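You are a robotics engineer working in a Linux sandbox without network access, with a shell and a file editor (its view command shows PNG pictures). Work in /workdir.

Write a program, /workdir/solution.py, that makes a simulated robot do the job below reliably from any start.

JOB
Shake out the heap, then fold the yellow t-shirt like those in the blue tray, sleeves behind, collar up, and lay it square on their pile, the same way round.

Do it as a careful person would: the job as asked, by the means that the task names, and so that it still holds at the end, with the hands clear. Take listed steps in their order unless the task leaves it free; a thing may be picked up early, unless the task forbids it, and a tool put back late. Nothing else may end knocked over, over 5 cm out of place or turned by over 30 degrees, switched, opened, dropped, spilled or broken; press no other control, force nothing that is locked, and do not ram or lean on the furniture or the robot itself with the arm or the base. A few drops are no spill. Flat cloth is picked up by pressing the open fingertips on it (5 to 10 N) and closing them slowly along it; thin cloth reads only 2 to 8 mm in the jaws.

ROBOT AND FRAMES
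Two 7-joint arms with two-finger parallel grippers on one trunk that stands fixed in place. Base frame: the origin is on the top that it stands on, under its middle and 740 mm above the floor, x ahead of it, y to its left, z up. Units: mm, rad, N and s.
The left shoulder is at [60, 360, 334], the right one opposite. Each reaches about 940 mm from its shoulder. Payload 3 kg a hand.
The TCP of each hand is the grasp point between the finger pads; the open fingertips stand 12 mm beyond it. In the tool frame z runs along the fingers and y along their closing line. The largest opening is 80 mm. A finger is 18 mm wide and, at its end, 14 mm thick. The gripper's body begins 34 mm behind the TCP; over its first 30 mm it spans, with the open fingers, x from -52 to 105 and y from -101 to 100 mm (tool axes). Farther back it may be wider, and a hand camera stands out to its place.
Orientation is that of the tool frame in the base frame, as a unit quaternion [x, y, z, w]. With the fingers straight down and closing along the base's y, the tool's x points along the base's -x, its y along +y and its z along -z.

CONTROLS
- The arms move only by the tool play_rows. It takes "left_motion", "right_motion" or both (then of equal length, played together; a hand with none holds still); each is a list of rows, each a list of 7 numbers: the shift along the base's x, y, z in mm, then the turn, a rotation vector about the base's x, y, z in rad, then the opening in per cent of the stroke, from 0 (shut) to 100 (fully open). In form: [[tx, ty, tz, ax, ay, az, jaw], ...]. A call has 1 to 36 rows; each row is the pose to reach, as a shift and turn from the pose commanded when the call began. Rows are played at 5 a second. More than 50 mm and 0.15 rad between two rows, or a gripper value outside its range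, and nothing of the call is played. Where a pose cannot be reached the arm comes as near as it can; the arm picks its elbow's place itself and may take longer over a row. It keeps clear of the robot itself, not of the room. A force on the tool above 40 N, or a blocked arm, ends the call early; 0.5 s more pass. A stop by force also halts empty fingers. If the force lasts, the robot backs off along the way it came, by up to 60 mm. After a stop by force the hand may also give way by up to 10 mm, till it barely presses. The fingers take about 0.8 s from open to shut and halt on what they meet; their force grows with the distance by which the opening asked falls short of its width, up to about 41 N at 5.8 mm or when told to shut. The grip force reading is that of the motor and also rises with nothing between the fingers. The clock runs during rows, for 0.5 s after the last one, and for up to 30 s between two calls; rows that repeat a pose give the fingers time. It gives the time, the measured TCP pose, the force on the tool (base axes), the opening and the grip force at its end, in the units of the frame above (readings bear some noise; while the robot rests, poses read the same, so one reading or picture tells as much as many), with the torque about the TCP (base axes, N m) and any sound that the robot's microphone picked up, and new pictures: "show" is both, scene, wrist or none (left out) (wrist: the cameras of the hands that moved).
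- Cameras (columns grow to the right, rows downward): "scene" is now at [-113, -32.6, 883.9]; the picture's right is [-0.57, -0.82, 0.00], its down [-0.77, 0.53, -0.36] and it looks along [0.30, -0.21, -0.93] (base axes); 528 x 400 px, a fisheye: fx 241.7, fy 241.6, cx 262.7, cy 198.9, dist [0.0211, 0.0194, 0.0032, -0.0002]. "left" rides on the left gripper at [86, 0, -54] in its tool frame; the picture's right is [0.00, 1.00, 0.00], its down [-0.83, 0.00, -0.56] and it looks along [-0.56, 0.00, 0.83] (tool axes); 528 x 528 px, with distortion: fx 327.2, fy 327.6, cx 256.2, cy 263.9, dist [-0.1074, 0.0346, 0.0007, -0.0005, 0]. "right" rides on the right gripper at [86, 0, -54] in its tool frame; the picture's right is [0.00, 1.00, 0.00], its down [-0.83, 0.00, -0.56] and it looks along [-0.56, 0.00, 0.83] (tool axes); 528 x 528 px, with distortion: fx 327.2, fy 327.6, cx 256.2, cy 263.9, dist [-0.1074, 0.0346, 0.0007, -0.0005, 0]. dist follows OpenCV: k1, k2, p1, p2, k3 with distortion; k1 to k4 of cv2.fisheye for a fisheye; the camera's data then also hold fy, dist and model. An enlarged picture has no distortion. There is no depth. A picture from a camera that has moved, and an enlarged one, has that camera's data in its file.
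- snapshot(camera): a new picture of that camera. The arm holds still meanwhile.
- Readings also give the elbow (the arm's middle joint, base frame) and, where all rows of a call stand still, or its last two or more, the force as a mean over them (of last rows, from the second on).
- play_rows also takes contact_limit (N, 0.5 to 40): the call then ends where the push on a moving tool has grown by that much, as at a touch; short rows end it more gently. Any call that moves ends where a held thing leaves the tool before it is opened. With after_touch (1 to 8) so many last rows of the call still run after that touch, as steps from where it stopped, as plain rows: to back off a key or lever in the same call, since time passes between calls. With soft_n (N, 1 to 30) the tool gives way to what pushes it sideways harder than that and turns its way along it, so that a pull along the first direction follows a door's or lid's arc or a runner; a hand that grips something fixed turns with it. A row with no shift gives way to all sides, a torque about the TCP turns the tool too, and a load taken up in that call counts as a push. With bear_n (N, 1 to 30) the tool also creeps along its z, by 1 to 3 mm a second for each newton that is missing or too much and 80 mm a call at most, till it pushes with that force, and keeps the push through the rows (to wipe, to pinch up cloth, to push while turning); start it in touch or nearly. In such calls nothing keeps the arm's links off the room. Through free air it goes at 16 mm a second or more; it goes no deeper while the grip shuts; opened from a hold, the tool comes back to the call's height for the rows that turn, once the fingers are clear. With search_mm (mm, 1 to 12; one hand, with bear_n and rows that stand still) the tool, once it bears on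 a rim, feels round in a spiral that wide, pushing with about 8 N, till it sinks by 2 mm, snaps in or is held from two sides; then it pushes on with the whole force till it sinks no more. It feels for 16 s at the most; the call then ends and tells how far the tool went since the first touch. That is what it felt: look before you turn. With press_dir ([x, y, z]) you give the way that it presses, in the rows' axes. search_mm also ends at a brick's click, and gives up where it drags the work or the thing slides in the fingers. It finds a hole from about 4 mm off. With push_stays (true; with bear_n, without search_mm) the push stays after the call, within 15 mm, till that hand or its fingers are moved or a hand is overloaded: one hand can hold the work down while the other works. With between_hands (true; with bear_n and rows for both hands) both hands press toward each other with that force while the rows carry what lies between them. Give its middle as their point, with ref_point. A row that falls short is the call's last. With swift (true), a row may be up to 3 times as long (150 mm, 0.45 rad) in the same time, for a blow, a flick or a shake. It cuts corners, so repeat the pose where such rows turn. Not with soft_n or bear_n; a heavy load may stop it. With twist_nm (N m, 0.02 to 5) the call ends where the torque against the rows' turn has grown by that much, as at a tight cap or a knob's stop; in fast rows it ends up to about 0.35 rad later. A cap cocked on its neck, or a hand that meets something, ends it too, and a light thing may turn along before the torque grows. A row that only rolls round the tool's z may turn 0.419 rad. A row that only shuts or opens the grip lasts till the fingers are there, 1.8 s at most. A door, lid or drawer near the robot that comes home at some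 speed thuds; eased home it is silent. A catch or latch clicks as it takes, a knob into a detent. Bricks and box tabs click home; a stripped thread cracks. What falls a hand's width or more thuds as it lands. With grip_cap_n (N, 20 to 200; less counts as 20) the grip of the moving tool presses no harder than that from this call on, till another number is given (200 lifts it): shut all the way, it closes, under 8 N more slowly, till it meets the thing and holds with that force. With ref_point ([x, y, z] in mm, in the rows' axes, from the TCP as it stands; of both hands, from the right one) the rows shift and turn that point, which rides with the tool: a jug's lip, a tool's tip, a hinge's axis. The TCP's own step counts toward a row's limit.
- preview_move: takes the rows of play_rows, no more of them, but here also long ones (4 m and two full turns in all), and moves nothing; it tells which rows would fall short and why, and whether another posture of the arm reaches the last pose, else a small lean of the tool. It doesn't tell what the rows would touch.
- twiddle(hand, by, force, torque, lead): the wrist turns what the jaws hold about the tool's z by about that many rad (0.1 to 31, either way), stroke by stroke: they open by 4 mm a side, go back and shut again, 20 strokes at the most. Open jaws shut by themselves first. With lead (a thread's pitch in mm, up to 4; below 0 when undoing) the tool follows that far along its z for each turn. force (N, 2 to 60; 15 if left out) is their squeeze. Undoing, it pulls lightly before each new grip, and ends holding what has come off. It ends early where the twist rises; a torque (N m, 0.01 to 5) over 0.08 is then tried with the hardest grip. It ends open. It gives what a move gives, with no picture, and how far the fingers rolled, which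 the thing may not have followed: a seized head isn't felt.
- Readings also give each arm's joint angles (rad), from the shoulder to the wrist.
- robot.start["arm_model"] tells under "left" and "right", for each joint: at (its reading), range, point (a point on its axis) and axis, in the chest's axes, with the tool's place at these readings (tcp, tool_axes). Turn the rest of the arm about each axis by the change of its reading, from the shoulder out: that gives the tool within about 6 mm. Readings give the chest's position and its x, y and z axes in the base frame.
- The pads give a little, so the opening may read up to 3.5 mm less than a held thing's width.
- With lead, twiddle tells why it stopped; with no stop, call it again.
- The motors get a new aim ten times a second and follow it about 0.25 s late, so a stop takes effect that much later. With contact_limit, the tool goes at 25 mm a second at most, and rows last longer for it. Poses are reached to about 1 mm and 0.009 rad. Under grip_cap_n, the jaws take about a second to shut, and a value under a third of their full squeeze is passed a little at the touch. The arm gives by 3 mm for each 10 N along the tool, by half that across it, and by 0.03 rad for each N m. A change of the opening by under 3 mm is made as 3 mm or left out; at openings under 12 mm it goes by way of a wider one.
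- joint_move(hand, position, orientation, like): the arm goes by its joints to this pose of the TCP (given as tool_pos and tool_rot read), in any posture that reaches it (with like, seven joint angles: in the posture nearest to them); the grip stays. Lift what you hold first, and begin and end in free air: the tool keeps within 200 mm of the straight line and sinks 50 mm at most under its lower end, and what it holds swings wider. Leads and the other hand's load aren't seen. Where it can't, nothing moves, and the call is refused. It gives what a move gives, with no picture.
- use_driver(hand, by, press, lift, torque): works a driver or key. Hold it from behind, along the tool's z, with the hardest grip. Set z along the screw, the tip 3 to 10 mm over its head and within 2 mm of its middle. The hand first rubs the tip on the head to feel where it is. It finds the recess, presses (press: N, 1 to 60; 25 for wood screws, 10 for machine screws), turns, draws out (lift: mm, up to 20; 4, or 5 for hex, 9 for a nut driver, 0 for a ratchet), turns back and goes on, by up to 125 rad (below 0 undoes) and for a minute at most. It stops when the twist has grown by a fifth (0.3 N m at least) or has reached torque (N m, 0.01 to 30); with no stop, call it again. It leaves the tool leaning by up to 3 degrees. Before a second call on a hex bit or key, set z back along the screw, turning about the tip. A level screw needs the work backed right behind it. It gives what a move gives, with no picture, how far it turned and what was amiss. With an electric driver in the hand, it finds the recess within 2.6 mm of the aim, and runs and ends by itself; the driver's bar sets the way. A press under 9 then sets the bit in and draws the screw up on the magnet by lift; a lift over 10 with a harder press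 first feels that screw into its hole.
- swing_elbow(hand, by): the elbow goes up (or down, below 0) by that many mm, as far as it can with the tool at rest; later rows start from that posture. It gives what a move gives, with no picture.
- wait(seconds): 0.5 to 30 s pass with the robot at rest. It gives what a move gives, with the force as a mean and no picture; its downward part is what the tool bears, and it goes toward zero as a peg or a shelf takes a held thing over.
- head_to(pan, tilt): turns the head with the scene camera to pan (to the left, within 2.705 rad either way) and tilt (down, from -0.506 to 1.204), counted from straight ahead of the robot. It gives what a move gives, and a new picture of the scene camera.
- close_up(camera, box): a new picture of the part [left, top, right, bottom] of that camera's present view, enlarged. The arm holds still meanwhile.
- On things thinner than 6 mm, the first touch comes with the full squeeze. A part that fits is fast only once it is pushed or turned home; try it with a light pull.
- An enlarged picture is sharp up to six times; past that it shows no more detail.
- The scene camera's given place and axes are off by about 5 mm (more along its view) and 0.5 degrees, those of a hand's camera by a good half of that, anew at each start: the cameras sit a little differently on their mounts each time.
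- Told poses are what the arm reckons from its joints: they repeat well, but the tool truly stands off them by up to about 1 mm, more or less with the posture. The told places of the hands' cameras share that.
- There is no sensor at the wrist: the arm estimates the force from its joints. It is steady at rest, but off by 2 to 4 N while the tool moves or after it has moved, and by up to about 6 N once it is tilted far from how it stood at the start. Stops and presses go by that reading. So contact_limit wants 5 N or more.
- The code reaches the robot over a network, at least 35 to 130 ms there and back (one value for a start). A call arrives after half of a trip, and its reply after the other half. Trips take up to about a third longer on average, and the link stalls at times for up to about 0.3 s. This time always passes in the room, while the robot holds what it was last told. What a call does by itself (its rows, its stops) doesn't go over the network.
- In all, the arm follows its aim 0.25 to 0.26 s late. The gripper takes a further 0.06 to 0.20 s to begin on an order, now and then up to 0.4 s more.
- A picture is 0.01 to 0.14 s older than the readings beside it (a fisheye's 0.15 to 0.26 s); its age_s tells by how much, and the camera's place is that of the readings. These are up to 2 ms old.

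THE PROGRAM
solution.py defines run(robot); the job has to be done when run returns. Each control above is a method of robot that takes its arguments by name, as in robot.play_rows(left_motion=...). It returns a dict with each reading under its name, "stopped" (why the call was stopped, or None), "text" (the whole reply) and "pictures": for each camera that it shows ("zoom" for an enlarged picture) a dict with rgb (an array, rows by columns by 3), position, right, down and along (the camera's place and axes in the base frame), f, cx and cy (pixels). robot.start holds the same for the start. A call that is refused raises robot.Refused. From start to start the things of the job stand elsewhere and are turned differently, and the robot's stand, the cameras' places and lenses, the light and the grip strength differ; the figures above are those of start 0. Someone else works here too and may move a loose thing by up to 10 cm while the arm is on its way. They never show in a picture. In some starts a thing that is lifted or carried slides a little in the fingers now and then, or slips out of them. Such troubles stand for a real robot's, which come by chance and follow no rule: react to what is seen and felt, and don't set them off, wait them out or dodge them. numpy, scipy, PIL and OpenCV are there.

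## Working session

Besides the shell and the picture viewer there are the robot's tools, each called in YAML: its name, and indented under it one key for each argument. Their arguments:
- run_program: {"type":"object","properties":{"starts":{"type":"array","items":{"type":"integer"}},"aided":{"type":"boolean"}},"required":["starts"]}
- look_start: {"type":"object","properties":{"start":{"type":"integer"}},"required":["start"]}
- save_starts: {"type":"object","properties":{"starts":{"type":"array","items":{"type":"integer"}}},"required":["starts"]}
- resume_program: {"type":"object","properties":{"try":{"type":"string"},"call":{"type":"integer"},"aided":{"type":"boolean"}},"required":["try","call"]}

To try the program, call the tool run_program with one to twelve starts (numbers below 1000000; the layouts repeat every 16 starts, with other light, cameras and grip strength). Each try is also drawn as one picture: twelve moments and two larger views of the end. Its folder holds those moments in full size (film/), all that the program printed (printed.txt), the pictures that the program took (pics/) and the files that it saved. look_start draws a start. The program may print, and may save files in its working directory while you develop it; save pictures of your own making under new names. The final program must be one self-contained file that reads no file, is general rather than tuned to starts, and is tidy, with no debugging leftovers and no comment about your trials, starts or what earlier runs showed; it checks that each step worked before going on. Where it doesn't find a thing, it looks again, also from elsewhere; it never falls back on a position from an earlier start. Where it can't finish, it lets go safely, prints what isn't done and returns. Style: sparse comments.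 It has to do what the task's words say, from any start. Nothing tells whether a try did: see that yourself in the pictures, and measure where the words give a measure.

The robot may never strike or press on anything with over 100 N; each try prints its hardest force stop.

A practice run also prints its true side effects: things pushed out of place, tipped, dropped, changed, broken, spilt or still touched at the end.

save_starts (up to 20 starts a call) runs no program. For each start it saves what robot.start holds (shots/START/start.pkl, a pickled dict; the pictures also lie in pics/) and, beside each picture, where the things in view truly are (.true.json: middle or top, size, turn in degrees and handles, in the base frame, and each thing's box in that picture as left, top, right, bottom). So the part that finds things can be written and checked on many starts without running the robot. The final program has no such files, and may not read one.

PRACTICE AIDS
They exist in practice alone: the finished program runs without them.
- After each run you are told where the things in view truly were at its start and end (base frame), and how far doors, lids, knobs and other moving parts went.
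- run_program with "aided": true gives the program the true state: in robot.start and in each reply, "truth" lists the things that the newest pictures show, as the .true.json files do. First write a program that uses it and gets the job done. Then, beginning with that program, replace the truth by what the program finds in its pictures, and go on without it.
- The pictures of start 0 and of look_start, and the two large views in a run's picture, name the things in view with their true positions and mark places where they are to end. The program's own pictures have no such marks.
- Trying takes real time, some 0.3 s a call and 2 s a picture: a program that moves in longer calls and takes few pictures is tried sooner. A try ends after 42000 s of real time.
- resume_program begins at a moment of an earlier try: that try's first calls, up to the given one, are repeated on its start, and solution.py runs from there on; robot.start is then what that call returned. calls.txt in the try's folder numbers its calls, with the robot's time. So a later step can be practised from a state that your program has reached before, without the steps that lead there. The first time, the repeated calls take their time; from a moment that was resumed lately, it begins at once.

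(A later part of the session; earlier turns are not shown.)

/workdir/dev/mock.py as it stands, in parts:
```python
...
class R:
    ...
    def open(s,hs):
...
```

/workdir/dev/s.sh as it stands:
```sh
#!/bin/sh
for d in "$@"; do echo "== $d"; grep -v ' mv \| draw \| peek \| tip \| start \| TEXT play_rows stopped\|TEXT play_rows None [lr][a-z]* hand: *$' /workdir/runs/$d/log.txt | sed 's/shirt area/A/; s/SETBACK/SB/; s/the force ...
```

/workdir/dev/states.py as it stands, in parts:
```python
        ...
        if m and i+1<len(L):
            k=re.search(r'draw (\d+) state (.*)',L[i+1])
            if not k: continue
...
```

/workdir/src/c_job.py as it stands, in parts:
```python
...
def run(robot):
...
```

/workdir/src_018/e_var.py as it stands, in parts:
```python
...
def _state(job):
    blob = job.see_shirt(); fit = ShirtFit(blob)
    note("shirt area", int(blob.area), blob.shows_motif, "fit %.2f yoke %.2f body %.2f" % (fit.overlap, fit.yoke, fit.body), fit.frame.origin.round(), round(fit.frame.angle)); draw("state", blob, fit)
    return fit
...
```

```bash
cd /workdir; dev/s.sh 019_start17 019_start18 019_start19 019_start20 019_start21 019_start39
```

```text
== 019_start17
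[7 11s] top 65.8 rays 31 [7 11s] pile [ 479. -512.] 47 [173. 210.] 4 ('err', array([ 0., -1.]), 0.2) [7 11s] edges [(-42, 608), (45, 550), (-47, 574)] [9 13s] A 29988 False None [] [26 37s] length 438 [27 40s] place [ 340. -140.] -140 cost 570 [33 49s] snag left 0.0 [34 49s] snag right 0.0 [36 52s] A 92924 True None ['7.9/310', '10.2/232'] [39 58s] gaps [3.0, 3.6] [40 62s] place [ 580. -140.] -50 cost 436 [46 73s] snag left 0.0 [47 73s] snag right 0.0 [47 73s] laid side [49 75s] A 117128 False match 0.47 short 69 sleeves 219 ['5.4/284', '6.3/319'] [52 82s] gaps [3.8, 4.0] [53 85s] place [ 580. -140.] -50 cost 441 [59 97s] snag left 0.0 [60 97s] snag right 0.0 [60 97s] laid side [62 100s] A 123100 False match 0.50 short 62 sleeves 243 ['5.7/337', '10.2/241'] [65 106s] gaps [3.4, 2.9] [66 109s] place [580. 120.] 50 cost 368 [72 122s] snag left 0.0 [73 122s] snag right 0.0 [73 122s] laid side [75 124s] A 133792 False match 0.55 short 42 sleeves 245 ['5.2/343', '7.9/249'] [78 131s] gaps [2.6, 6.5] [79 134s] place [580. 120.] 50 cost 364 [85 147s] snag left 0.0 [86 147s] snag right 0.0 [86 147s] laid side [88 149s] A 140972 False match 0.70 short 30 sleeves 247 ['5.9/351', '6.8/261'] [91 156s] gaps [3.0, 3.6] [92 159s] place [580. 120.] 50 cost 378 [98 169s] snag left 0.0 [99 169s] snag right 0.0 [99 169s] laid side [101 172s] A 143116 False match 0.74 short 25 sleeves 249 ['6.4/355', '7.3/263'] [104 179s] gaps [3.1, 3.8] [105 182s] place [580. 120.] 50 cost 373 [111 193s] snag left 0.0 [112 193s] snag right 0.0 [112 193s] laid side [114 195s] A 145088 False match 0.74 short 23 sleeves 248 ['6.1/350', '7.3/260'] [117 203s] gaps [3.1, 3.1] [118 206s] place [580. 120.] 50 cost 389 [124 217s] snag left 0.0 [125 217s] snag right 0.0 [125 217s] laid side [127 220s] A 146780 False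 match 0.76 short 13 sleeves 246 ['3.2/270', '6.3/340'] [130 228s] gaps [3.6] [144 249s] length 455 [145 252s] place [400.  20.] -170 cost 837 [151 262s] snag left 0.0 [152 262s] snag right 0.0 [158 266s] A 112060 False match 0.36 short 35 sleeves 168 ['6.0/333', '9.2/321'] [161 274s] gaps [3.5, 2.6] [162 276s] place [580. 120.] 50 cost 364 [164 282s] QUIT 
== 019_start18
[7 10s] top 35.3 rays 37 [7 10s] pile [746. 455.] 136 [182. 221.] -1 ('err', array([1., 2.]), -1.2) [7 10s] edges [(45, 756), (-46, 406), (42, 730)] [10 13s] A 27480 False None [] [34 46s] length 448 [35 48s] place [320. 260.] 150 cost 551 [41 58s] snag left 0.0 [42 58s] snag right 0.0 [44 61s] A 86672 False None ['4.4/304'] [47 68s] gaps [3.4, 3.7] [48 72s] place [280. 220.] 140 cost 5844 [54 83s] snag left 0.0 [55 83s] snag right 0.0 [55 83s] laid side [57 86s] A 113148 True match 0.41 short 58 sleeves 191 ['5.4/295', '11.7/318'] [60 93s] gaps [3.4, 3.1] [61 96s] place [280. 220.] 140 cost 6016 [67 108s] snag left 0.0 [68 108s] snag right 0.0 [68 108s] laid side [70 110s] A 112356 True match 0.43 short 69 sleeves 191 ['4.5/294', '10.3/314'] [73 118s] gaps [3.1, 3.6] [74 121s] place [280. 220.] 140 cost 5953 [80 132s] snag left 0.0 [81 132s] snag right 0.0 [81 132s] laid side [83 136s] A 120104 True match 0.48 short 46 sleeves 191 ['4.2/314', '9.7/313'] [86 143s] gaps [3.4, 5.5] [88 147s] face 0 [88 147s] place [520.   0.] -50 cost 15174 [94 159s] snag left 0.0 [95 159s] snag right 0.0 [95 159s] laid hem [97 161s] A 115144 False match 0.47 short 63 sleeves 170 ['2.0/311', '4.2/304'] [100 168s] gaps [4.3, 4.3] [102 171s] face 2532 [102 171s] place [220.   0.] -150 cost 25427 [107 184s]   TEXT play_rows None left hand out of reach, approached as far as the arm can: row 5 (row 5: the arm would meet the ot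 [107 184s] SB a pose was out of reach [116 195s] A 114488 False match 0.54 short 54 sleeves 165 ['0.9/322', '5.0/277'] [119 202s] gaps [2.5, 5.3] [120 205s] place [220. -20.] -150 cost 5457 [126 216s] snag left 0.0 [127 216s] snag right 0.0 [127 216s] laid side [129 218s] A 119896 True match 0.52 short 55 sleeves 224 ['2.5/297', '4.3/304'] [132 226s] gaps [3.4, 5.8] [134 228s] face 0 [134 228s] place [520.   0.] -50 cost 15304 [140 239s] snag left 0.0 [141 239s] snag right 0.0 [141 239s] laid hem [143 241s] A 133708 False match 0.62 short 26 sleeves 232 ['6.6/298', '8.9/269'] [146 249s] gaps [3.7, 3.0] [148 252s] face 0 [148 252s] place [520. 240.] 40 cost 17924 [154 262s] snag left 0.0 [155 262s] snag right 0.0 [155 262s] laid shoulders [157 265s] A 142464 False match 0.89 short 8 sleeves 222 ['0.5/295', '5.0/312'] [160 274s] gaps [3.8, 3.4] [161 276s] slide 0 [163 280s] QUIT 
== 019_start19
[6 6s] top 84.7 rays 27 [6 6s] pile [ 410. -443.] 47 [161. 197.] 1 ('err', array([-1.,  0.]), 1.2) [6 6s] edges [(-42, 511), (44, 546), (-46, 474)] [8 9s] A 28592 False None [] [32 40s] length 419 [33 43s] place [320. 120.] 140 cost 1728 [39 52s] snag left 0.0 [40 52s] snag right 0.0 [42 54s] A 67308 True None ['2.7/287', '3.9/361'] [45 63s] gaps [4.2, 3.8] [46 66s] place [540. 160.] 50 cost 1543 [52 78s] snag left 0.0 [53 78s] snag right 0.0 [53 78s] laid side [55 81s] A 117216 True match 0.50 short 29 sleeves 153 ['0.2/302', '5.9/258'] [58 89s] gaps [3.5, 3.2] [60 92s] face 972 [60 92s] place [280. 180.] 130 cost 12656 [66 103s] snag left 0.0 [67 103s] snag right 0.0 [67 103s] laid hem [69 106s] A 108872 False match 0.38 short 138 sleeves 165 ['0.7/319', '2.6/288'] [72 113s] gaps [3.8, 5.8] [74 116s] face 1264 [74 116s] place [280. 180.] 130 cost 12763 [80 128s] snag left 0.0 [81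 128s] snag right 0.0 [81 128s] laid hem [83 130s] A 113492 False match 0.40 short 27 sleeves 166 ['0.7/319', '2.5/306'] [86 137s] gaps [3.2, 4.5] [88 140s] face 1160 [88 140s] place [280. 180.] 130 cost 12899 [94 150s] snag left 0.0 [95 150s] snag right 0.0 [95 150s] laid hem [97 154s] A 111500 False match 0.42 short 49 sleeves 163 ['1.0/323', '2.7/294'] [100 161s] gaps [4.2, 4.5] [102 164s] face 1292 [102 164s] place [280. 180.] 130 cost 12761 [108 174s] snag left 0.0 [109 174s] snag right 0.0 [109 174s] laid hem [111 176s] A 111228 False match 0.43 short 53 sleeves 164 ['0.9/323', '2.7/316'] [114 184s] gaps [5.8, 4.2] [116 187s] face 804 [116 187s] place [280. 180.] 130 cost 12808 [122 197s] snag left 0.0 [123 197s] snag right 0.0 [123 197s] laid hem [125 200s] A 111040 False match 0.45 short 52 sleeves 166 ['0.9/324', '2.7/327'] [128 208s] gaps [6.1, 3.8] [130 212s] face 2648 [130 212s] place [280. 180.] 130 cost 12885 [136 222s] snag left 0.0 [137 222s] snag right 0.0 [137 222s] laid hem [139 224s] A 111056 False match 0.46 short 51 sleeves 165 ['0.8/324', '3.0/332'] [142 232s] gaps [4.2] [156 252s] length 485 [157 254s] place [280. 140.] 160 cost 3629 [163 262s] snag left 0.0 [164 262s] snag right 0.0 [166 264s] A 83388 False None ['4.7/336', '9.1/311'] [169 271s] gaps [4.5, 3.8] [170 275s] place [ 520. -100.] -50 cost 2496 [174 284s] QUIT 
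== 019_start20
[6 6s] top 46.3 rays 26 [6 6s] pile [ 406. -437.] 44 [180. 218.] 1 ('err', array([-1.,  1.]), -0.3) [6 6s] edges [(-46, 506), (43, 546)] [8 8s] A 29348 False None [] [32 38s] length 439 [33 41s] place [320. 100.] 140 cost 1797 [39 52s] snag left 0.0 [40 52s] snag right 0.0 [42 55s] A 74884 True None ['4.1/326', '10.7/231'] [45 62s] gaps [4.1, 2.7] [46 65s] place [ 540. -100.] -50 cost 1728 [52 77s] snag left 0.0 [53 77s] snag right 0.0 [53 77s] laid side [55 79s] A 105256 True match 0.36 short 37 sleeves 174 ['5.3/333', '10.5/300'] [58 86s] gaps [5.7, 3.4] [59 89s] place [ 540. -100.] -50 cost 1625 [65 101s] snag left 0.0 [66 101s] snag right 0.0 [66 101s] laid side [68 103s] A 132184 True match 0.56 short 49 sleeves 237 ['4.6/315', '4.8/252'] [71 110s] gaps [2.8, 2.9] [72 112s] place [540. 140.] 50 cost 1623 [74 117s]   TEXT play_rows None left hand out of reach, approached as far as the arm can: row 2 (row 2: the arm would meet the rob [74 117s] SB a pose was out of reach [86 133s] A 24644 False None [] [89 138s] gaps [4.2] [103 158s] length 451 [104 161s] place [320. 120.] 150 cost 1272 [110 171s] snag left 0.0 [111 171s] snag right 0.0 [113 173s] A 105728 True match 0.34 short 45 sleeves 170 ['7.2/333', '10.2/244'] [116 179s] gaps [2.9, 2.5] [117 182s] place [ 540. -100.] -50 cost 2550 [123 194s] snag left 0.0 [124 194s] snag right 0.0 [124 194s] laid side [126 196s] A 139488 True match 0.68 short 31 sleeves 247 ['5.4/350', '7.2/257'] [129 202s] gaps [4.1, 3.6] [130 205s] place [ 520. -100.] -50 cost 3896 [136 215s] snag left 0.0 [137 215s] snag right 0.0 [137 215s] laid side [139 217s] A 140624 True match 0.66 short 25 sleeves 236 ['6.6/371', '9.1/302'] [142 224s] gaps [3.9, 3.4] [143 227s] place [ 480. -140.] -59 cost 4239 [149 241s] snag left 0.0 [150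 241s] snag right 0.0 [150 241s] laid side [152 244s] A 139444 True match 0.60 short 25 sleeves 235 ['8.0/381', '8.5/296'] [155 250s] gaps [5.2, 3.6] [156 254s] place [ 480. -140.] -59 cost 4841 [162 265s] snag left 0.0 [163 265s] snag right 0.0 [163 265s] laid side [165 268s] A 139052 True match 0.54 short 28 sleeves 231 ['6.4/281', '7.4/379'] [168 275s] gaps [3.9, 5.7] [169 278s] place [540. 140.] 50 cost 1476 [170 281s] QUIT 
== 019_start21
[7 9s] top 75.5 rays 38 [7 9s] pile [806. 395.] 136 [165. 200.] -2 ('err', array([3., 1.]), -0.3) [7 9s] edges [(45, 755), (-45, 530), (42, 738)] [10 12s] A 27848 False None [] [27 35s] length 471 [28 37s] place [620. -20.] -40 cost 204 [34 48s] snag left 0.0 [35 48s] snag right 0.0 [37 50s] A 69076 False None ['2.8/307', '11.8/246'] [40 55s] gaps [4.4, 4.2] [41 58s] place [560. 140.] 50 cost 563 [47 69s] snag left 0.0 [48 69s] snag right 0.0 [48 69s] laid side [50 71s] A 136576 True match 0.74 short 9 sleeves 176 ['3.3/312', '6.0/327'] [53 77s] gaps [2.7, 3.0] [55 80s] face 2492 [55 80s] place [280. 140.] 140 cost 4388 [61 90s] snag left 0.0 [62 90s] snag right 0.0 [62 90s] laid hem [64 92s] A 144432 False match 0.78 short 6 sleeves 223 ['0.3/311', '4.8/342'] [67 99s] gaps [2.5, 2.7] [68 101s] slide 0 [71 106s] half -22.0 -10.0 -4.0 intact 5.0 v -440.0 6.0 [-3. -1.] 1 [74 113s] gaps [3.2, 2.7] [75 116s] slide 0 [78 120s] strip [158. 446.] 0.9 [78 120s] profile [(-73, 76), (-72, 74), (-74, 73), (-76, 74), (-75, 69), (-69, 80)] v -440 3 [81 128s] gaps [3.0, 2.3] [82 132s] slide 40 [85 136s] pile [805. 396.] 136 [165. 200.] -1 ('err', array([3., 3.]), -0.3) [87 138s] parcel [157. 232.] 0.93 [-20. -74.] -1 [87 138s] REJECTED parcel [87 138s] A 33912 True None [] [90 145s] gaps [4.9] [104 165s] length 370 [112 176s] length 436 [113 180s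] place [660.  20.] -29 cost 149 [119 189s] snag left 0.0 [120 189s] snag right 0.0 [122 191s] A 74440 True None ['4.1/345', '10.5/233'] [125 197s] gaps [3.6, 5.1] [126 200s] place [ 580. -100.] -50 cost 536 [132 210s] snag left 0.0 [133 210s] snag right 0.0 [133 210s] laid side [135 213s] A 124216 False match 0.40 short 51 sleeves 242 ['6.3/360', '7.3/266'] [138 220s] gaps [4.0, 3.4] [139 222s] place [ 580. -100.] -50 cost 510 [145 234s] snag left 0.0 [146 234s] snag right 0.0 [146 234s] laid side [148 236s] A 133240 False match 0.49 short 33 sleeves 238 ['1.4/280', '6.4/263'] [151 243s] gaps [3.2, 3.4] [153 246s] face 2032 [153 246s] place [280. 140.] 140 cost 3849 [159 256s] snag left 0.0 [160 256s] snag right 0.0 [160 256s] laid hem [162 260s] A 132780 False match 0.70 short 17 sleeves 189 ['0.5/297', '4.8/360'] [165 268s] gaps [3.6, 4.2] [167 272s] face 3016 [167 272s] place [280. 140.] 140 cost 3962 [171 281s] QUIT 
== 019_start39
[10 15s] top 41.6 rays 25 [10 15s] pile [491. 751.] -179 [179. 220.] -2 ('err', array([-2., -2.]), 0.1) [12 19s] edges [(91, 651), (0, 718), (95, 574)] [14 21s] A 29132 False None [] [31 47s] length 435 [32 49s] place [ 340. -220.] -140 cost 127 [38 59s] snag left 0.0 [39 59s] snag right 0.0 [41 62s] A 69936 True None ['3.6/319', '6.1/287'] [44 70s] gaps [3.5, 3.5] [45 73s] place [560. 120.] 50 cost 859 [51 82s] snag left 0.0 [52 82s] snag right 0.0 [52 82s] laid side [54 84s] A 101888 False match 0.48 short 129 sleeves 161 ['1.0/314', '4.9/269'] [57 92s] gaps [3.8, 3.5] [59 95s] face 900 [59 95s] place [260. -60.] -150 cost 3081 [65 105s] snag left 0.0 [66 105s] snag right 0.0 [66 105s] laid hem [68 108s] A 143632 False match 0.90 short 5 sleeves 198 ['0.5/320', '5.3/335'] [71 115s] gaps [5.2, 2.4] [72 117s] slide 0 [75 121s] half -14.0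 -6.0 1.0 intact 3.0 v -440.0 2.0 [-2. -3.] 0 [78 128s] gaps [3.1, 2.4] [79 131s] slide 0 [82 135s] strip [173. 439.] 0.94 [82 135s] profile [(-82, 77), (-83, 80), (-84, 80), (-84, 84), (-85, 87), (-84, 86)] v -438 0 [85 144s] gaps [2.8, 3.8] [86 148s]   TEXT play_rows None left hand out of reach, approached as far as the arm can: row 15 (row 15: the arm would meet the o [86 148s] SB a pose was out of reach [90 152s]   TEXT play_rows None left hand out of reach, approached as far as the arm can: row 1 (row 1: the arm would meet the oth [95 158s] strip [181. 222.] 0.93 [95 158s] profile [(-89, 82), (-90, 87), (-89, 88)] v -433 -210 [95 158s] REJECTED strip [95 158s] A 37284 True None [] [98 164s] gaps [5.2] [112 188s] length 469 [113 191s] place [ 360. -200.] -140 cost 162 [119 201s] snag left 0.0 [120 201s] snag right 0.0 [122 204s] A 117860 True match 0.64 short 99 sleeves 244 ['0.4/319', '5.1/325'] [125 212s] gaps [2.4, 3.5] [127 214s] face 1844 [127 214s] place [260.  60.] 150 cost 3124 [133 224s] snag left 0.0 [134 224s] snag right 0.0 [134 224s] laid hem [136 226s] A 143360 False match 0.81 short 7 sleeves 214 ['0.4/309', '4.6/347'] [139 233s] gaps [3.1, 3.5] [140 235s] slide 0 [143 240s] half -25.0 -5.0 1.0 intact 1.0 v -439.0 5.0 [1. 1.] 1 [146 247s] gaps [2.4, 3.5] [147 249s] slide 0 [150 254s] strip [177. 442.] 0.95 [150 254s] profile [(-78, 91), (-84, 91), (-88, 87), (-90, 86), (-92, 82), (-95, 77)] v -437 3 [151 258s]   TEXT play_rows None left hand out of reach, approached as far as the arm can: row 6 (row 6: the arm would meet the ot [151 258s] SB a pose was out of reach [160 267s] strip [177. 442.] 0.95 [160 267s] profile [(-78, 92), (-83, 91), (-87, 88), (-90, 86), (-91, 83), (-95, 78)] v -437 2 [163 273s] gaps [2.4, 4.2] [164 276s] slide 20 [166 281s] QUIT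 
```

```bash
cd /workdir; cat > dev/s.sh <<'E'
#!/bin/sh
for d in "$@"; do echo "== $d"; grep -v ' mv \| draw \| peek \| tip \| start \|snag [lr][a-z]* 0.0\| gaps \| place \| TEXT play_rows stopped\|TEXT play_rows None [lr][a-z]* hand: *$' /workdir/runs/$d/log.txt | sed 's/shirt area/A/; s/SETBACK/SB/; s/the force on the tool passed.*/FORCE/; s/TEXT play_rows None \([lr]\)[a-z]* hand out of reach, approached as far as the arm can: row [0-9]* /\1 /; s/ match / m/; s/ short / sh/; s/ sleeves / sl/; s/^\[\([0-9]*\) [0-9]*s\]/\1:/; s/ True / T /; s/ False / F /' | tr -d "'" | cut -c1-${W:-130} | tr '\n' ' '; echo; done
E
dev/s.sh 019_start24 019_start25 019_start42 019_start28 019_start45 019_start46; grep -h "out of reach, appr" runs/019_*/log.txt | cut -c1-260 | sed 's/.*as far as the arm can: //' | sed 's/[0-9]\+/N/g' | sort | uniq -c
```

```text
== 019_start24
6: top 41.2 rays 24 6: pile [ 422. -421.] 49 [181. 220.] 1 (err, array([-1.,  4.]), -0.5) 6: edges [(-41, 504), (44, 542), (-48, 474)] 8: A 28228 F None [] 25: length 420 35: A 67800 F None [2.5/323, 5.5/350] 46: laid side 48: A 99820 F None [3.7/340, 5.8/288] 59: laid side 61: A 141496 T m0.77 sh22 sl236 [1.9/282, 5.2/333] 66: face 1124 73: laid hem 75: A 117736 F m0.46 sh36 sl185 [0.5/291, 4.1/323] 80: face 1516 87: laid hem 89: A 118856 F m0.48 sh36 sl189 [0.6/298, 4.7/269] 90:   r (row 6: the arm would meet the other arm; shby 32.0 mm and 0.0 rad) 90: SB a pose was out of reach 99: A 118784 F m0.48 sh36 sl190 [0.9/295, 4.8/340] 104: face 1816 111: laid hem 113: A 118000 F m0.49 sh36 sl180 [0.9/301, 4.5/270] 114:   r (row 6: the arm would meet the other arm; shby 27.0 mm and 0.0 rad) 114: SB a pose was out of reach 123: A 117988 F m0.49 sh35 sl180 [1.3/295, 5.0/338] 128: face 2340 135: laid hem 137: A 120632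 F m0.42 sh32 sl193 [1.2/298, 4.5/280] 142: face 2536 149: laid hem 151: A 121472 F m0.40 sh28 sl191 [0.6/302, 4.0/278] 170: length 411 170: QUIT 
== 019_start25
7: top 73.5 rays 37 7: pile [834. 427.] 133 [165. 201.] -3 (err, array([1., 0.]), 0.3) 7: edges [(43, 809), (-45, 470), (41, 798)] 10: A 28492 F None [] 27: length 400 35: length 408 45: A 63460 F None [3.7/316, 8.5/257] 48:   TEXT play_rows None hardest press of base, trunk or arm so far: 34 N 49:   l (row 5: the arm would meet the other arm; shby 15.0 mm and 0.052 rad) | hardest press of base, trunk or arm so far: 34 N 49: SB a pose was out of reach 51:   TEXT play_rows None hardest press of base, trunk or arm so far: 34 N 52:   TEXT play_rows None hardest press of base, trunk or arm so far: 34 N 53:   TEXT play_rows None hardest press of base, trunk or arm so far: 34 N 54:   TEXT play_rows None hardest press of base, trunk or arm so far: 34 N 55:   TEXT play_rows None hardest press of base, trunk or arm so far: 34 N 56:   TEXT play_rows None hardest press of base, trunk or arm so far: 34 N 57:   TEXT play_rows None hardest press of base, trunk or arm so far: 34 N 58:   TEXT play_rows None hardest press of base, trunk or arm so far: 34 N 59:   TEXT head_to None hardest press of base, trunk or arm so far: 34 N 60:   TEXT play_rows None hardest press of base, trunk or arm so far: 34 N 61: A 27120 F None [] 62:   TEXT play_rows None hardest press of base, trunk or arm so far: 34 N 63:   TEXT play_rows None hardest press of base, trunk or arm so far: 34 N 64:   TEXT play_rows None hardest press of base, trunk or arm so far: 34 N 65:   TEXT play_rows None hardest press of base, trunk or arm so far: 34 N 67:   TEXT play_rows None hardest press of base, trunk or arm so far: 34 N 70:   TEXT play_rows None hardest press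 of base, trunk or arm so far: 34 N 71:   TEXT play_rows None hardest press of base, trunk or arm so far: 34 N 72:   TEXT play_rows None hardest press of base, trunk or arm so far: 34 N 73:   TEXT play_rows None hardest press of base, trunk or arm so far: 34 N 75:   TEXT play_rows None hardest press of base, trunk or arm so far: 34 N 78:   TEXT play_rows None hardest press of base, trunk or arm so far: 34 N 79:   TEXT play_rows None hardest press of base, trunk or arm so far: 34 N 80:   TEXT play_rows None hardest press of base, trunk or arm so far: 34 N 82:   TEXT play_rows None hardest press of base, trunk or arm so far: 34 N 85:   TEXT play_rows None hardest press of base, trunk or arm so far: 34 N 85: length 434 86:   TEXT play_rows None hardest press of base, trunk or arm so far: 34 N 87:   TEXT play_rows None hardest press of base, trunk or arm so far: 34 N 88:   TEXT play_rows None hardest press of base, trunk or arm so far: 34 N 90:   TEXT play_rows None hardest press of base, trunk or arm so far: 34 N 91:   TEXT play_rows None hardest press of base, trunk or arm so far: 34 N 94:   TEXT play_rows None hardest press of base, trunk or arm so far: 34 N 95: A 88352 F None [7.3/287, 7.6/290] 96:   TEXT play_rows None hardest press of base, trunk or arm so far: 34 N 97:   TEXT play_rows None hardest press of base, trunk or arm so far: 34 N 98:   TEXT play_rows None hardest press of base, trunk or arm so far: 34 N 99:   l (row 2: the arm would meet the other arm; shby 15.0 mm and 0.035 rad) | hardest press of base, trunk or arm so far: 34 N 99: SB a pose was out of reach 101:   TEXT play_rows None hardest press of base, trunk or arm so far: 34 N 102:   TEXT play_rows None hardest press of base, trunk or arm so far: 34 N 103:   l (row 1: the arm would meet the other arm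; shby 89.0 mm and 0.0 rad) | hardest press of base, trunk or arm so far: 34 N 104:   TEXT play_rows None hardest press of base, trunk or arm so far: 34 N 105:   l (row 1: the arm would meet the other arm; shby 25.0 mm and 0.035 rad) | hardest press of base, trunk or arm so far: 34 N 105: SB a pose was out of reach 107:   TEXT play_rows None hardest press of base, trunk or arm so far: 34 N 108:   TEXT play_rows None hardest press of base, trunk or arm so far: 34 N 109:   l (row 1: the arm would meet the other arm; shby 57.0 mm and 0.0 rad) | hardest press of base, trunk or arm so far: 34 N 110:   TEXT play_rows None hardest press of base, trunk or arm so far: 34 N 111:   l (row 1: the arm would meet the other arm; shby 52.0 mm and 0.052 rad) | hardest press of base, trunk or arm so far: 34 N 111: SB a pose was out of reach 112: QUIT 
== 019_start42
7: top 29.0 rays 29 7: pile [510. 539.] -175 [188. 231.] -3 (err, array([-4., -1.]), 1.6) 7: edges [(94, 406), (-1, 734), (96, 354)] 9: A 29688 F None [] 26: length 404 36: A 83284 F None [4.9/339, 11.3/229] 47: laid side 49: A 114012 F m0.35 sh47 sl178 [4.0/281, 6.1/348] 54: face 0 61: laid hem 63: A 101300 F m0.37 sh63 sl155 [1.6/288, 4.3/317] 68: face 0 75: laid hem 77: A 106056 F m0.39 sh47 sl157 [3.8/297, 4.1/326] 82: face 1532 84:   r (row 2: joint 1 at its end (1 is at the shoulder); shby 62.0 mm and 0.0 rad) 84: SB a pose was out of reach 96: A 25928 F None [] 113: length 453 123: A 110232 F m0.63 sh113 sl249 [0.2/314, 5.7/326] 128: face 2804 135: laid hem 137: A 146056 F m0.80 sh4 sl209 [1.0/307, 5.1/357] 141: slide 0 144: half -25.0 -5.0 -2.0 intact 4.0 v -440.0 7.0 [0. 3.] 1 148: slide 0 151: strip [181. 444.] 0.95 151: profile [(-81, 87), (-86, 90), (-87, 89), (-87, 92), (-85, 91), (-83, 90)] v -440 4 152:   l (row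 6: the arm would meet the other arm; shby 21.0 mm and 0.052 rad) 152: SB a pose was out of reach 161: strip [180. 443.] 0.95 161: profile [(-83, 86), (-87, 90), (-87, 89), (-87, 92), (-86, 91), (-83, 90)] v -440 2 162:   l (row 6: the arm would meet the other arm; shby 14.0 mm and 0.035 rad) 162: SB a pose was out of reach 171: strip [180. 444.] 0.95 171: profile [(-83, 86), (-87, 89), (-88, 88), (-88, 91), (-86, 91), (-83, 89)] v -439 4 172:   l (row 6: the arm would meet the other arm; shby 6.0 mm and 0.017 rad) 172: SB a pose was out of reach 173: QUIT 
== 019_start28
6: top 73.1 rays 30 6: pile [ 356. -479.] 45 [169. 204.] 1 (err, array([-1.,  4.]), -1.8) 6: edges [(-44, 500), (45, 538)] 8: A 29680 F None [] 25: length 321 33: length 416 43: A 76940 F None [3.0/305, 10.4/230] 54: laid side 56: A 126184 F m0.48 sh47 sl215 [6.5/289, 6.6/265] 67: laid side 69: A 127740 F m0.51 sh42 sl230 [5.3/323, 6.4/253] 80: laid side 82: A 127484 F m0.52 sh40 sl235 [5.3/340, 5.7/299] 93: laid side 95: A 135440 F m0.61 sh22 sl227 [3.4/276, 5.0/343] 100: face 1424 107: laid hem 109: A 129696 F m0.63 sh16 sl190 [1.8/286, 4.7/330] 114: face 1124 121: laid hem 123: A 128216 F m0.63 sh22 sl183 [0.3/299, 8.1/349] 128: face 0 135: laid shoulders 137: A 137348 F m0.77 sh16 sl207 [0.2/313, 5.5/346] 141: slide 0 144: half -10.0 -4.0 2.0 intact 10.0 v -427.0 -0.0 [ 0. -3.] 0 147: MISSED [right] 152: slide 0 155: strip [170. 428.] 0.93 155: profile [(-84, 85), (-80, 83), (-81, 80), (-80, 81), (-79, 84), (-74, 86)] v -431 -2 158: QUIT 
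== 019_start45
7: top 62.1 rays 31 7: pile [529. 534.] -180 [168. 207.] -3 (err, array([-1., -4.]), 1.0) 7: edges [(90, 443), (0, 714), (93, 398)] 9: A 28944 F None [] 26: length 452 36: A 108508 F m0.34 sh36 sl169 [6.9/338, 9.9/250] 47: laid side 49: A 146020 F m0.76 sh19 sl244 [1.5/277, 5.3/321] 54: face 0 61: laid hem 63: A 142220 F m0.77 sh5 sl185 [0.7/292, 7.0/267] 68: face 0 75: laid hem 77: A 139740 F m0.81 sh4 sl192 [0.3/305, 5.7/368] 81: slide 0 84: half -19.0 -9.0 -3.0 intact 3.0 v -440.0 7.0 [-7. -5.] 3 88: slide 0 91: strip [154. 446.] 0.94 91: profile [(-76, 74), (-75, 75), (-75, 76), (-74, 79), (-71, 79), (-68, 81)] v -439 5 92:   l (row 7: the arm would meet the robots body; shby 77.0 mm and 0.0 rad) 92: SB a pose was out of reach 101: strip [155. 447.] 0.93 101: profile [(-75, 73), (-75, 75), (-75, 76), (-74, 79), (-70, 79), (-67, 82)] v -441 4 102:   l (row 7: the arm would meet the robots body; shby 73.0 mm and 0.0 rad) 102: SB a pose was out of reach 111: strip [155. 448.] 0.93 111: profile [(-75, 73), (-75, 75), (-75, 76), (-74, 80), (-71, 79), (-68, 81)] v -441 4 112:   l (row 7: the arm would meet the robots body; shby 65.0 mm and 0.0 rad) 112: SB a pose was out of reach 121: REJECTED strip 121: A 64736 F None [] 145: length 409 155: A 61292 F None [3.2/300, 6.9/244] 161:   l (row 2: the arm would meet the other arm; shby 35.0 mm and 0.0 rad) 161: SB a pose was out of reach 162: QUIT 
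== 019_start46
7: top 30.0 rays 28 7: pile [421. 647.] -177 [182. 223.] -2 (err, array([-1., -0.]), -0.1) 7: edges [(92, 535), (-1, 718), (91, 518)] 9: A 27512 F None [] 26: length 438 36: A 75012 T None [3.9/331, 5.3/332] 47: laid side 49: A 97776 F None [1.3/317, 4.9/340] 54: face 1984 61: laid hem 63: A 132236 F m0.78 sh11 sl183 [0.1/307, 5.0/361] 68: face 388 75: laid hem 77: A 134268 F m0.81 sh9 sl197 [0.3/315, 4.0/351] 81: slide 0 84: half -40.0 -20.0 -16.0 intact 8.0 v -435.0 -1.0 [ 0. -4.] 0 88: slide 0 91: strip [166. 431.] 0.95 91: profile [(-92, 68), (-94, 70), (-93, 71), (-93, 72), (-91, 72), (-88, 70)] v -434 -2 95: slide 40 98: pile [422. 649.] -177 [183. 223.] -2 (err, array([ 1., -1.]), -0.3) 100: parcel [171. 223.] 0.9 [ 3. 57.] -180 100: carry 46 [246. -72.] [500. 653.] -60 92 101:   l (row 3: joint 1 at its end (1 is at the shoulder); shby 58.0 mm and 0.087 rad) 101: SB a pose was out of reach 108: pile [422. 648.] -178 [182. 222.] -1 (err, array([-0., -1.]), -1.2) 112: parcel [172. 223.] 0.91 [ 4. 59.] 180 112: carry 46 [243. -70.] [500. 650.] -60 91 113:   l (row 3: joint 1 at its end (1 is at the shoulder); shby 63.0 mm and 0.087 rad) 113: SB a pose was out of reach 120: pile [423. 648.] -178 [183. 222.] -1 (err, array([-0., -2.]), -0.5) 124: parcel [171. 223.] 0.91 [ 4. 59.] 179 124: carry 46 [242. -71.] [501. 651.] -61 92 125:   l (row 3: joint 1 at its end (1 is at the shoulder); shby 61.0 mm and 0.087 rad) 125: SB a pose was out of reach 132: pile [422. 649.] -177 [182. 223.] -1 (err, array([ 1., -1.]), -0.3) 136: REJECTED parcel 136: A 34548 T None [] 153: length 441 163: A 60844 F None [2.2/312, 6.2/347] 164:   l (row 8: the arm would meet the other arm; shby 59.0 mm and 0.035 rad) 164: SB a pose was out of reach 165: QUIT 
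      4 row N (row N: joint N at its end (N is at the shoulder); short by N.N mm and N.N rad)
     11 row N (row N: the arm would meet the other arm; short by N.N mm and N.N rad)
      6 row N (row N: the arm would meet the other arm; short by N.N mm and N.N rad) | hardest press of base, trunk or arm so far: N N
      4 row N (row N: the arm would meet the robot's body; short by N.N mm and N.N rad)
```

```bash
cd /workdir; cat dev/mont.py; for s in 17 19 24; do ls runs/019_start$s/d*state.png | tr '\n' ' '; done | head -c 300; python3 dev/mont.py view/m.png 6 260 $(ls runs/019_start17/d*state.png | tail -n +2 | head -9) $(ls runs/019_start19/d*state.png | tail -n +2| head -8) $(ls runs/019_start24/d*state.png | tail -n +2 | head -7)
```

```text
import sys,cv2,numpy as np,glob,os
# mont.py out cols height files...
out,cols,H=sys.argv[1],int(sys.argv[2]),int(sys.argv[3])
ims=[]
for f in sys.argv[4:]:
    im=cv2.imread(f); s=H/im.shape[0]; im=cv2.resize(im,None,fx=s,fy=s,interpolation=cv2.INTER_AREA if s<1 else cv2.INTER_CUBIC)
    cv2.putText(im,os.path.basename(f)[:-4],(4,16),0,0.5,(0,255,0),1); ims.append(im)
W=max(i.shape[1] for i in ims); H=max(i.shape[0] for i in ims)
rows=(len(ims)+cols-1)//cols; M=np.zeros((rows*H,cols*W,3),np.uint8)
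for k,i in enumerate(ims): M[k//cols*H:k//cols*H+i.shape[0],k%cols*W:k%cols*W+i.shape[1]]=i
cv2.imwrite(out,M)
runs/019_start17/d01_state.png runs/019_start17/d05_state.png runs/019_start17/d08_state.png runs/019_start17/d11_state.png runs/019_start17/d14_state.png runs/019_start17/d17_state.png runs/019_start17/d20_state.png runs/019_start17/d23_state.png runs/019_start17/d26_state.png runs/019_start17/d30_
```

View /workdir/view/m.png

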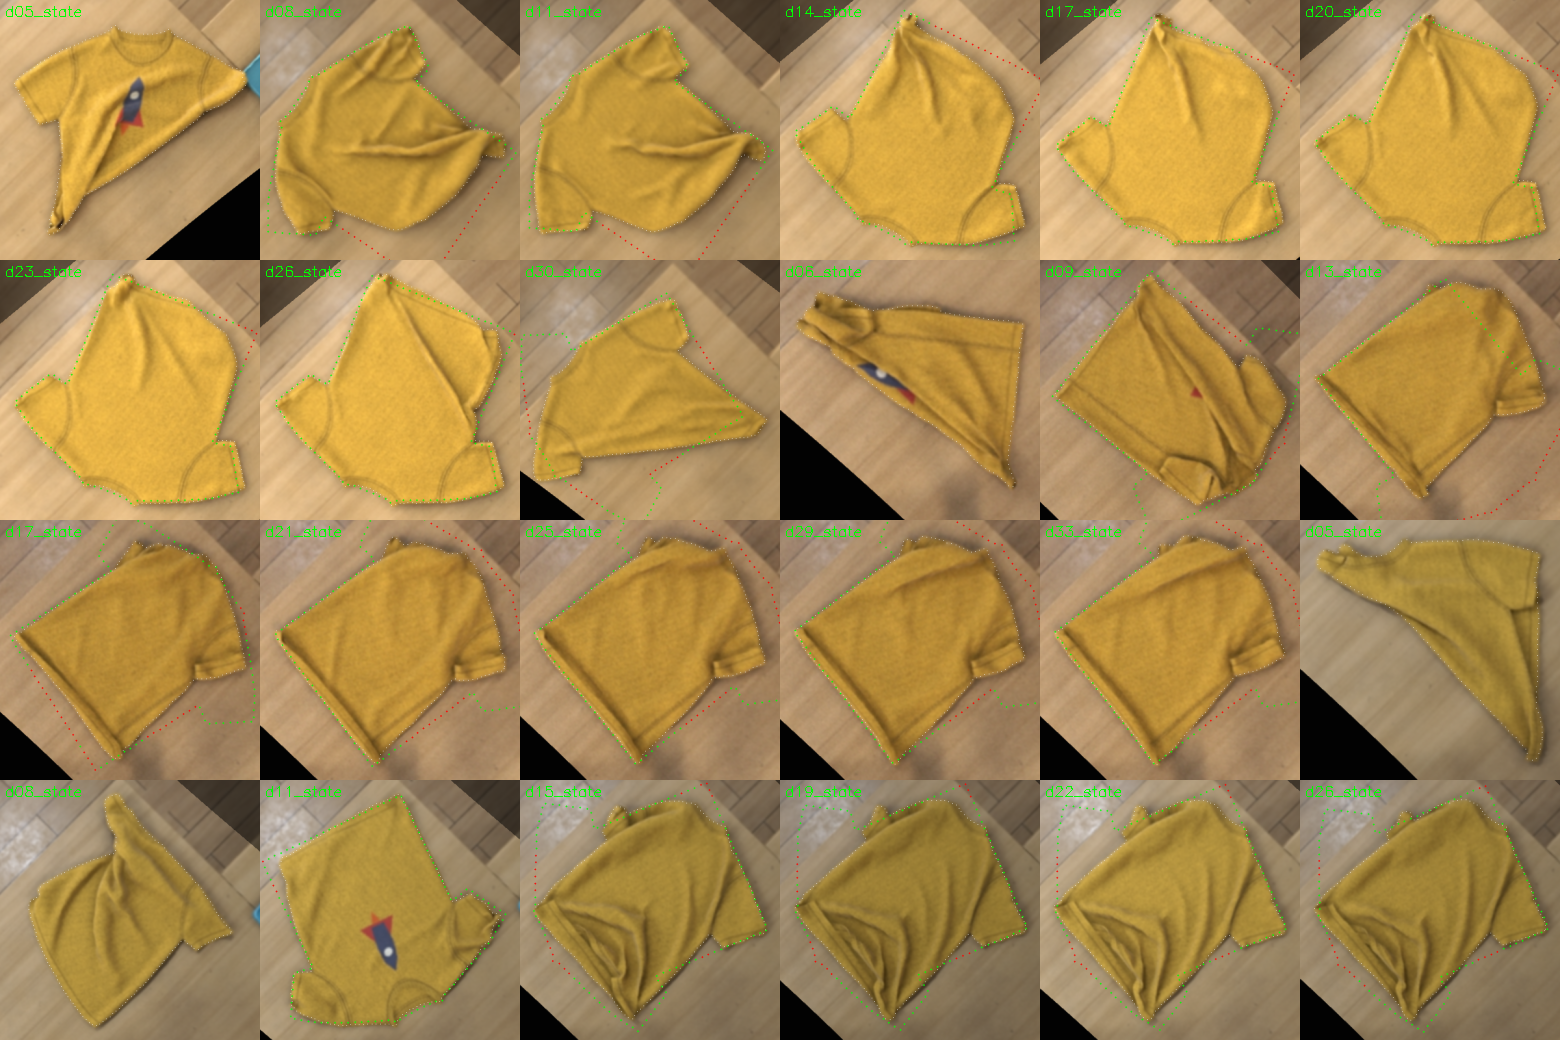

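```bash
cd /workdir; cat > dev/lab.py <<'E'
import sys,re,glob,cv2,numpy as np
# lab.py out cols H run...  : states labelled with the lay that made them
out,cols,H=sys.argv[1],int(sys.argv[2]),int(sys.argv[3]); ims=[]
for r in sys.argv[4:]:
    last='heap'
    for l in open(f'/workdir/runs/{r}/log.txt'):
        if ' length ' in l: last='diag'
        m=re.search(r'laid (\w+)',l)
        if m: last=m.group(1)
        if 'SETBACK' in l or 'REJECTED' in l: last='x'
        m=re.search(r'draw (\d+) state',l)
        if m and last not in('heap','x'):
            im=cv2.resize(cv2.imread(f'/workdir/runs/{r}/d{int(m.group(1)):02d}_state.png'),(H,H),interpolation=cv2.INTER_AREA)
            cv2.putText(im,f"{r.split('start')[1]}/{m.group(1)} {last}",(3,14),0,0.5,(0,255,0),1); ims.append(im)
rows=(len(ims)+cols-1)//cols; M=np.zeros((rows*H,cols*H,3),np.uint8)
for k,i in enumerate(ims): M[k//cols*H:k//cols*H+H,k%cols*H:k%cols*H+H]=i
cv2.imwrite(out,M)
E
python3 dev/lab.py view/m.png 7 224 019_start18 019_start20 019_start21 019_start39 019_start25; python3 dev/lab.py view/m2.png 7 224 019_start42 019_start28 019_start45 019_start46
```

```text
(no output)
```

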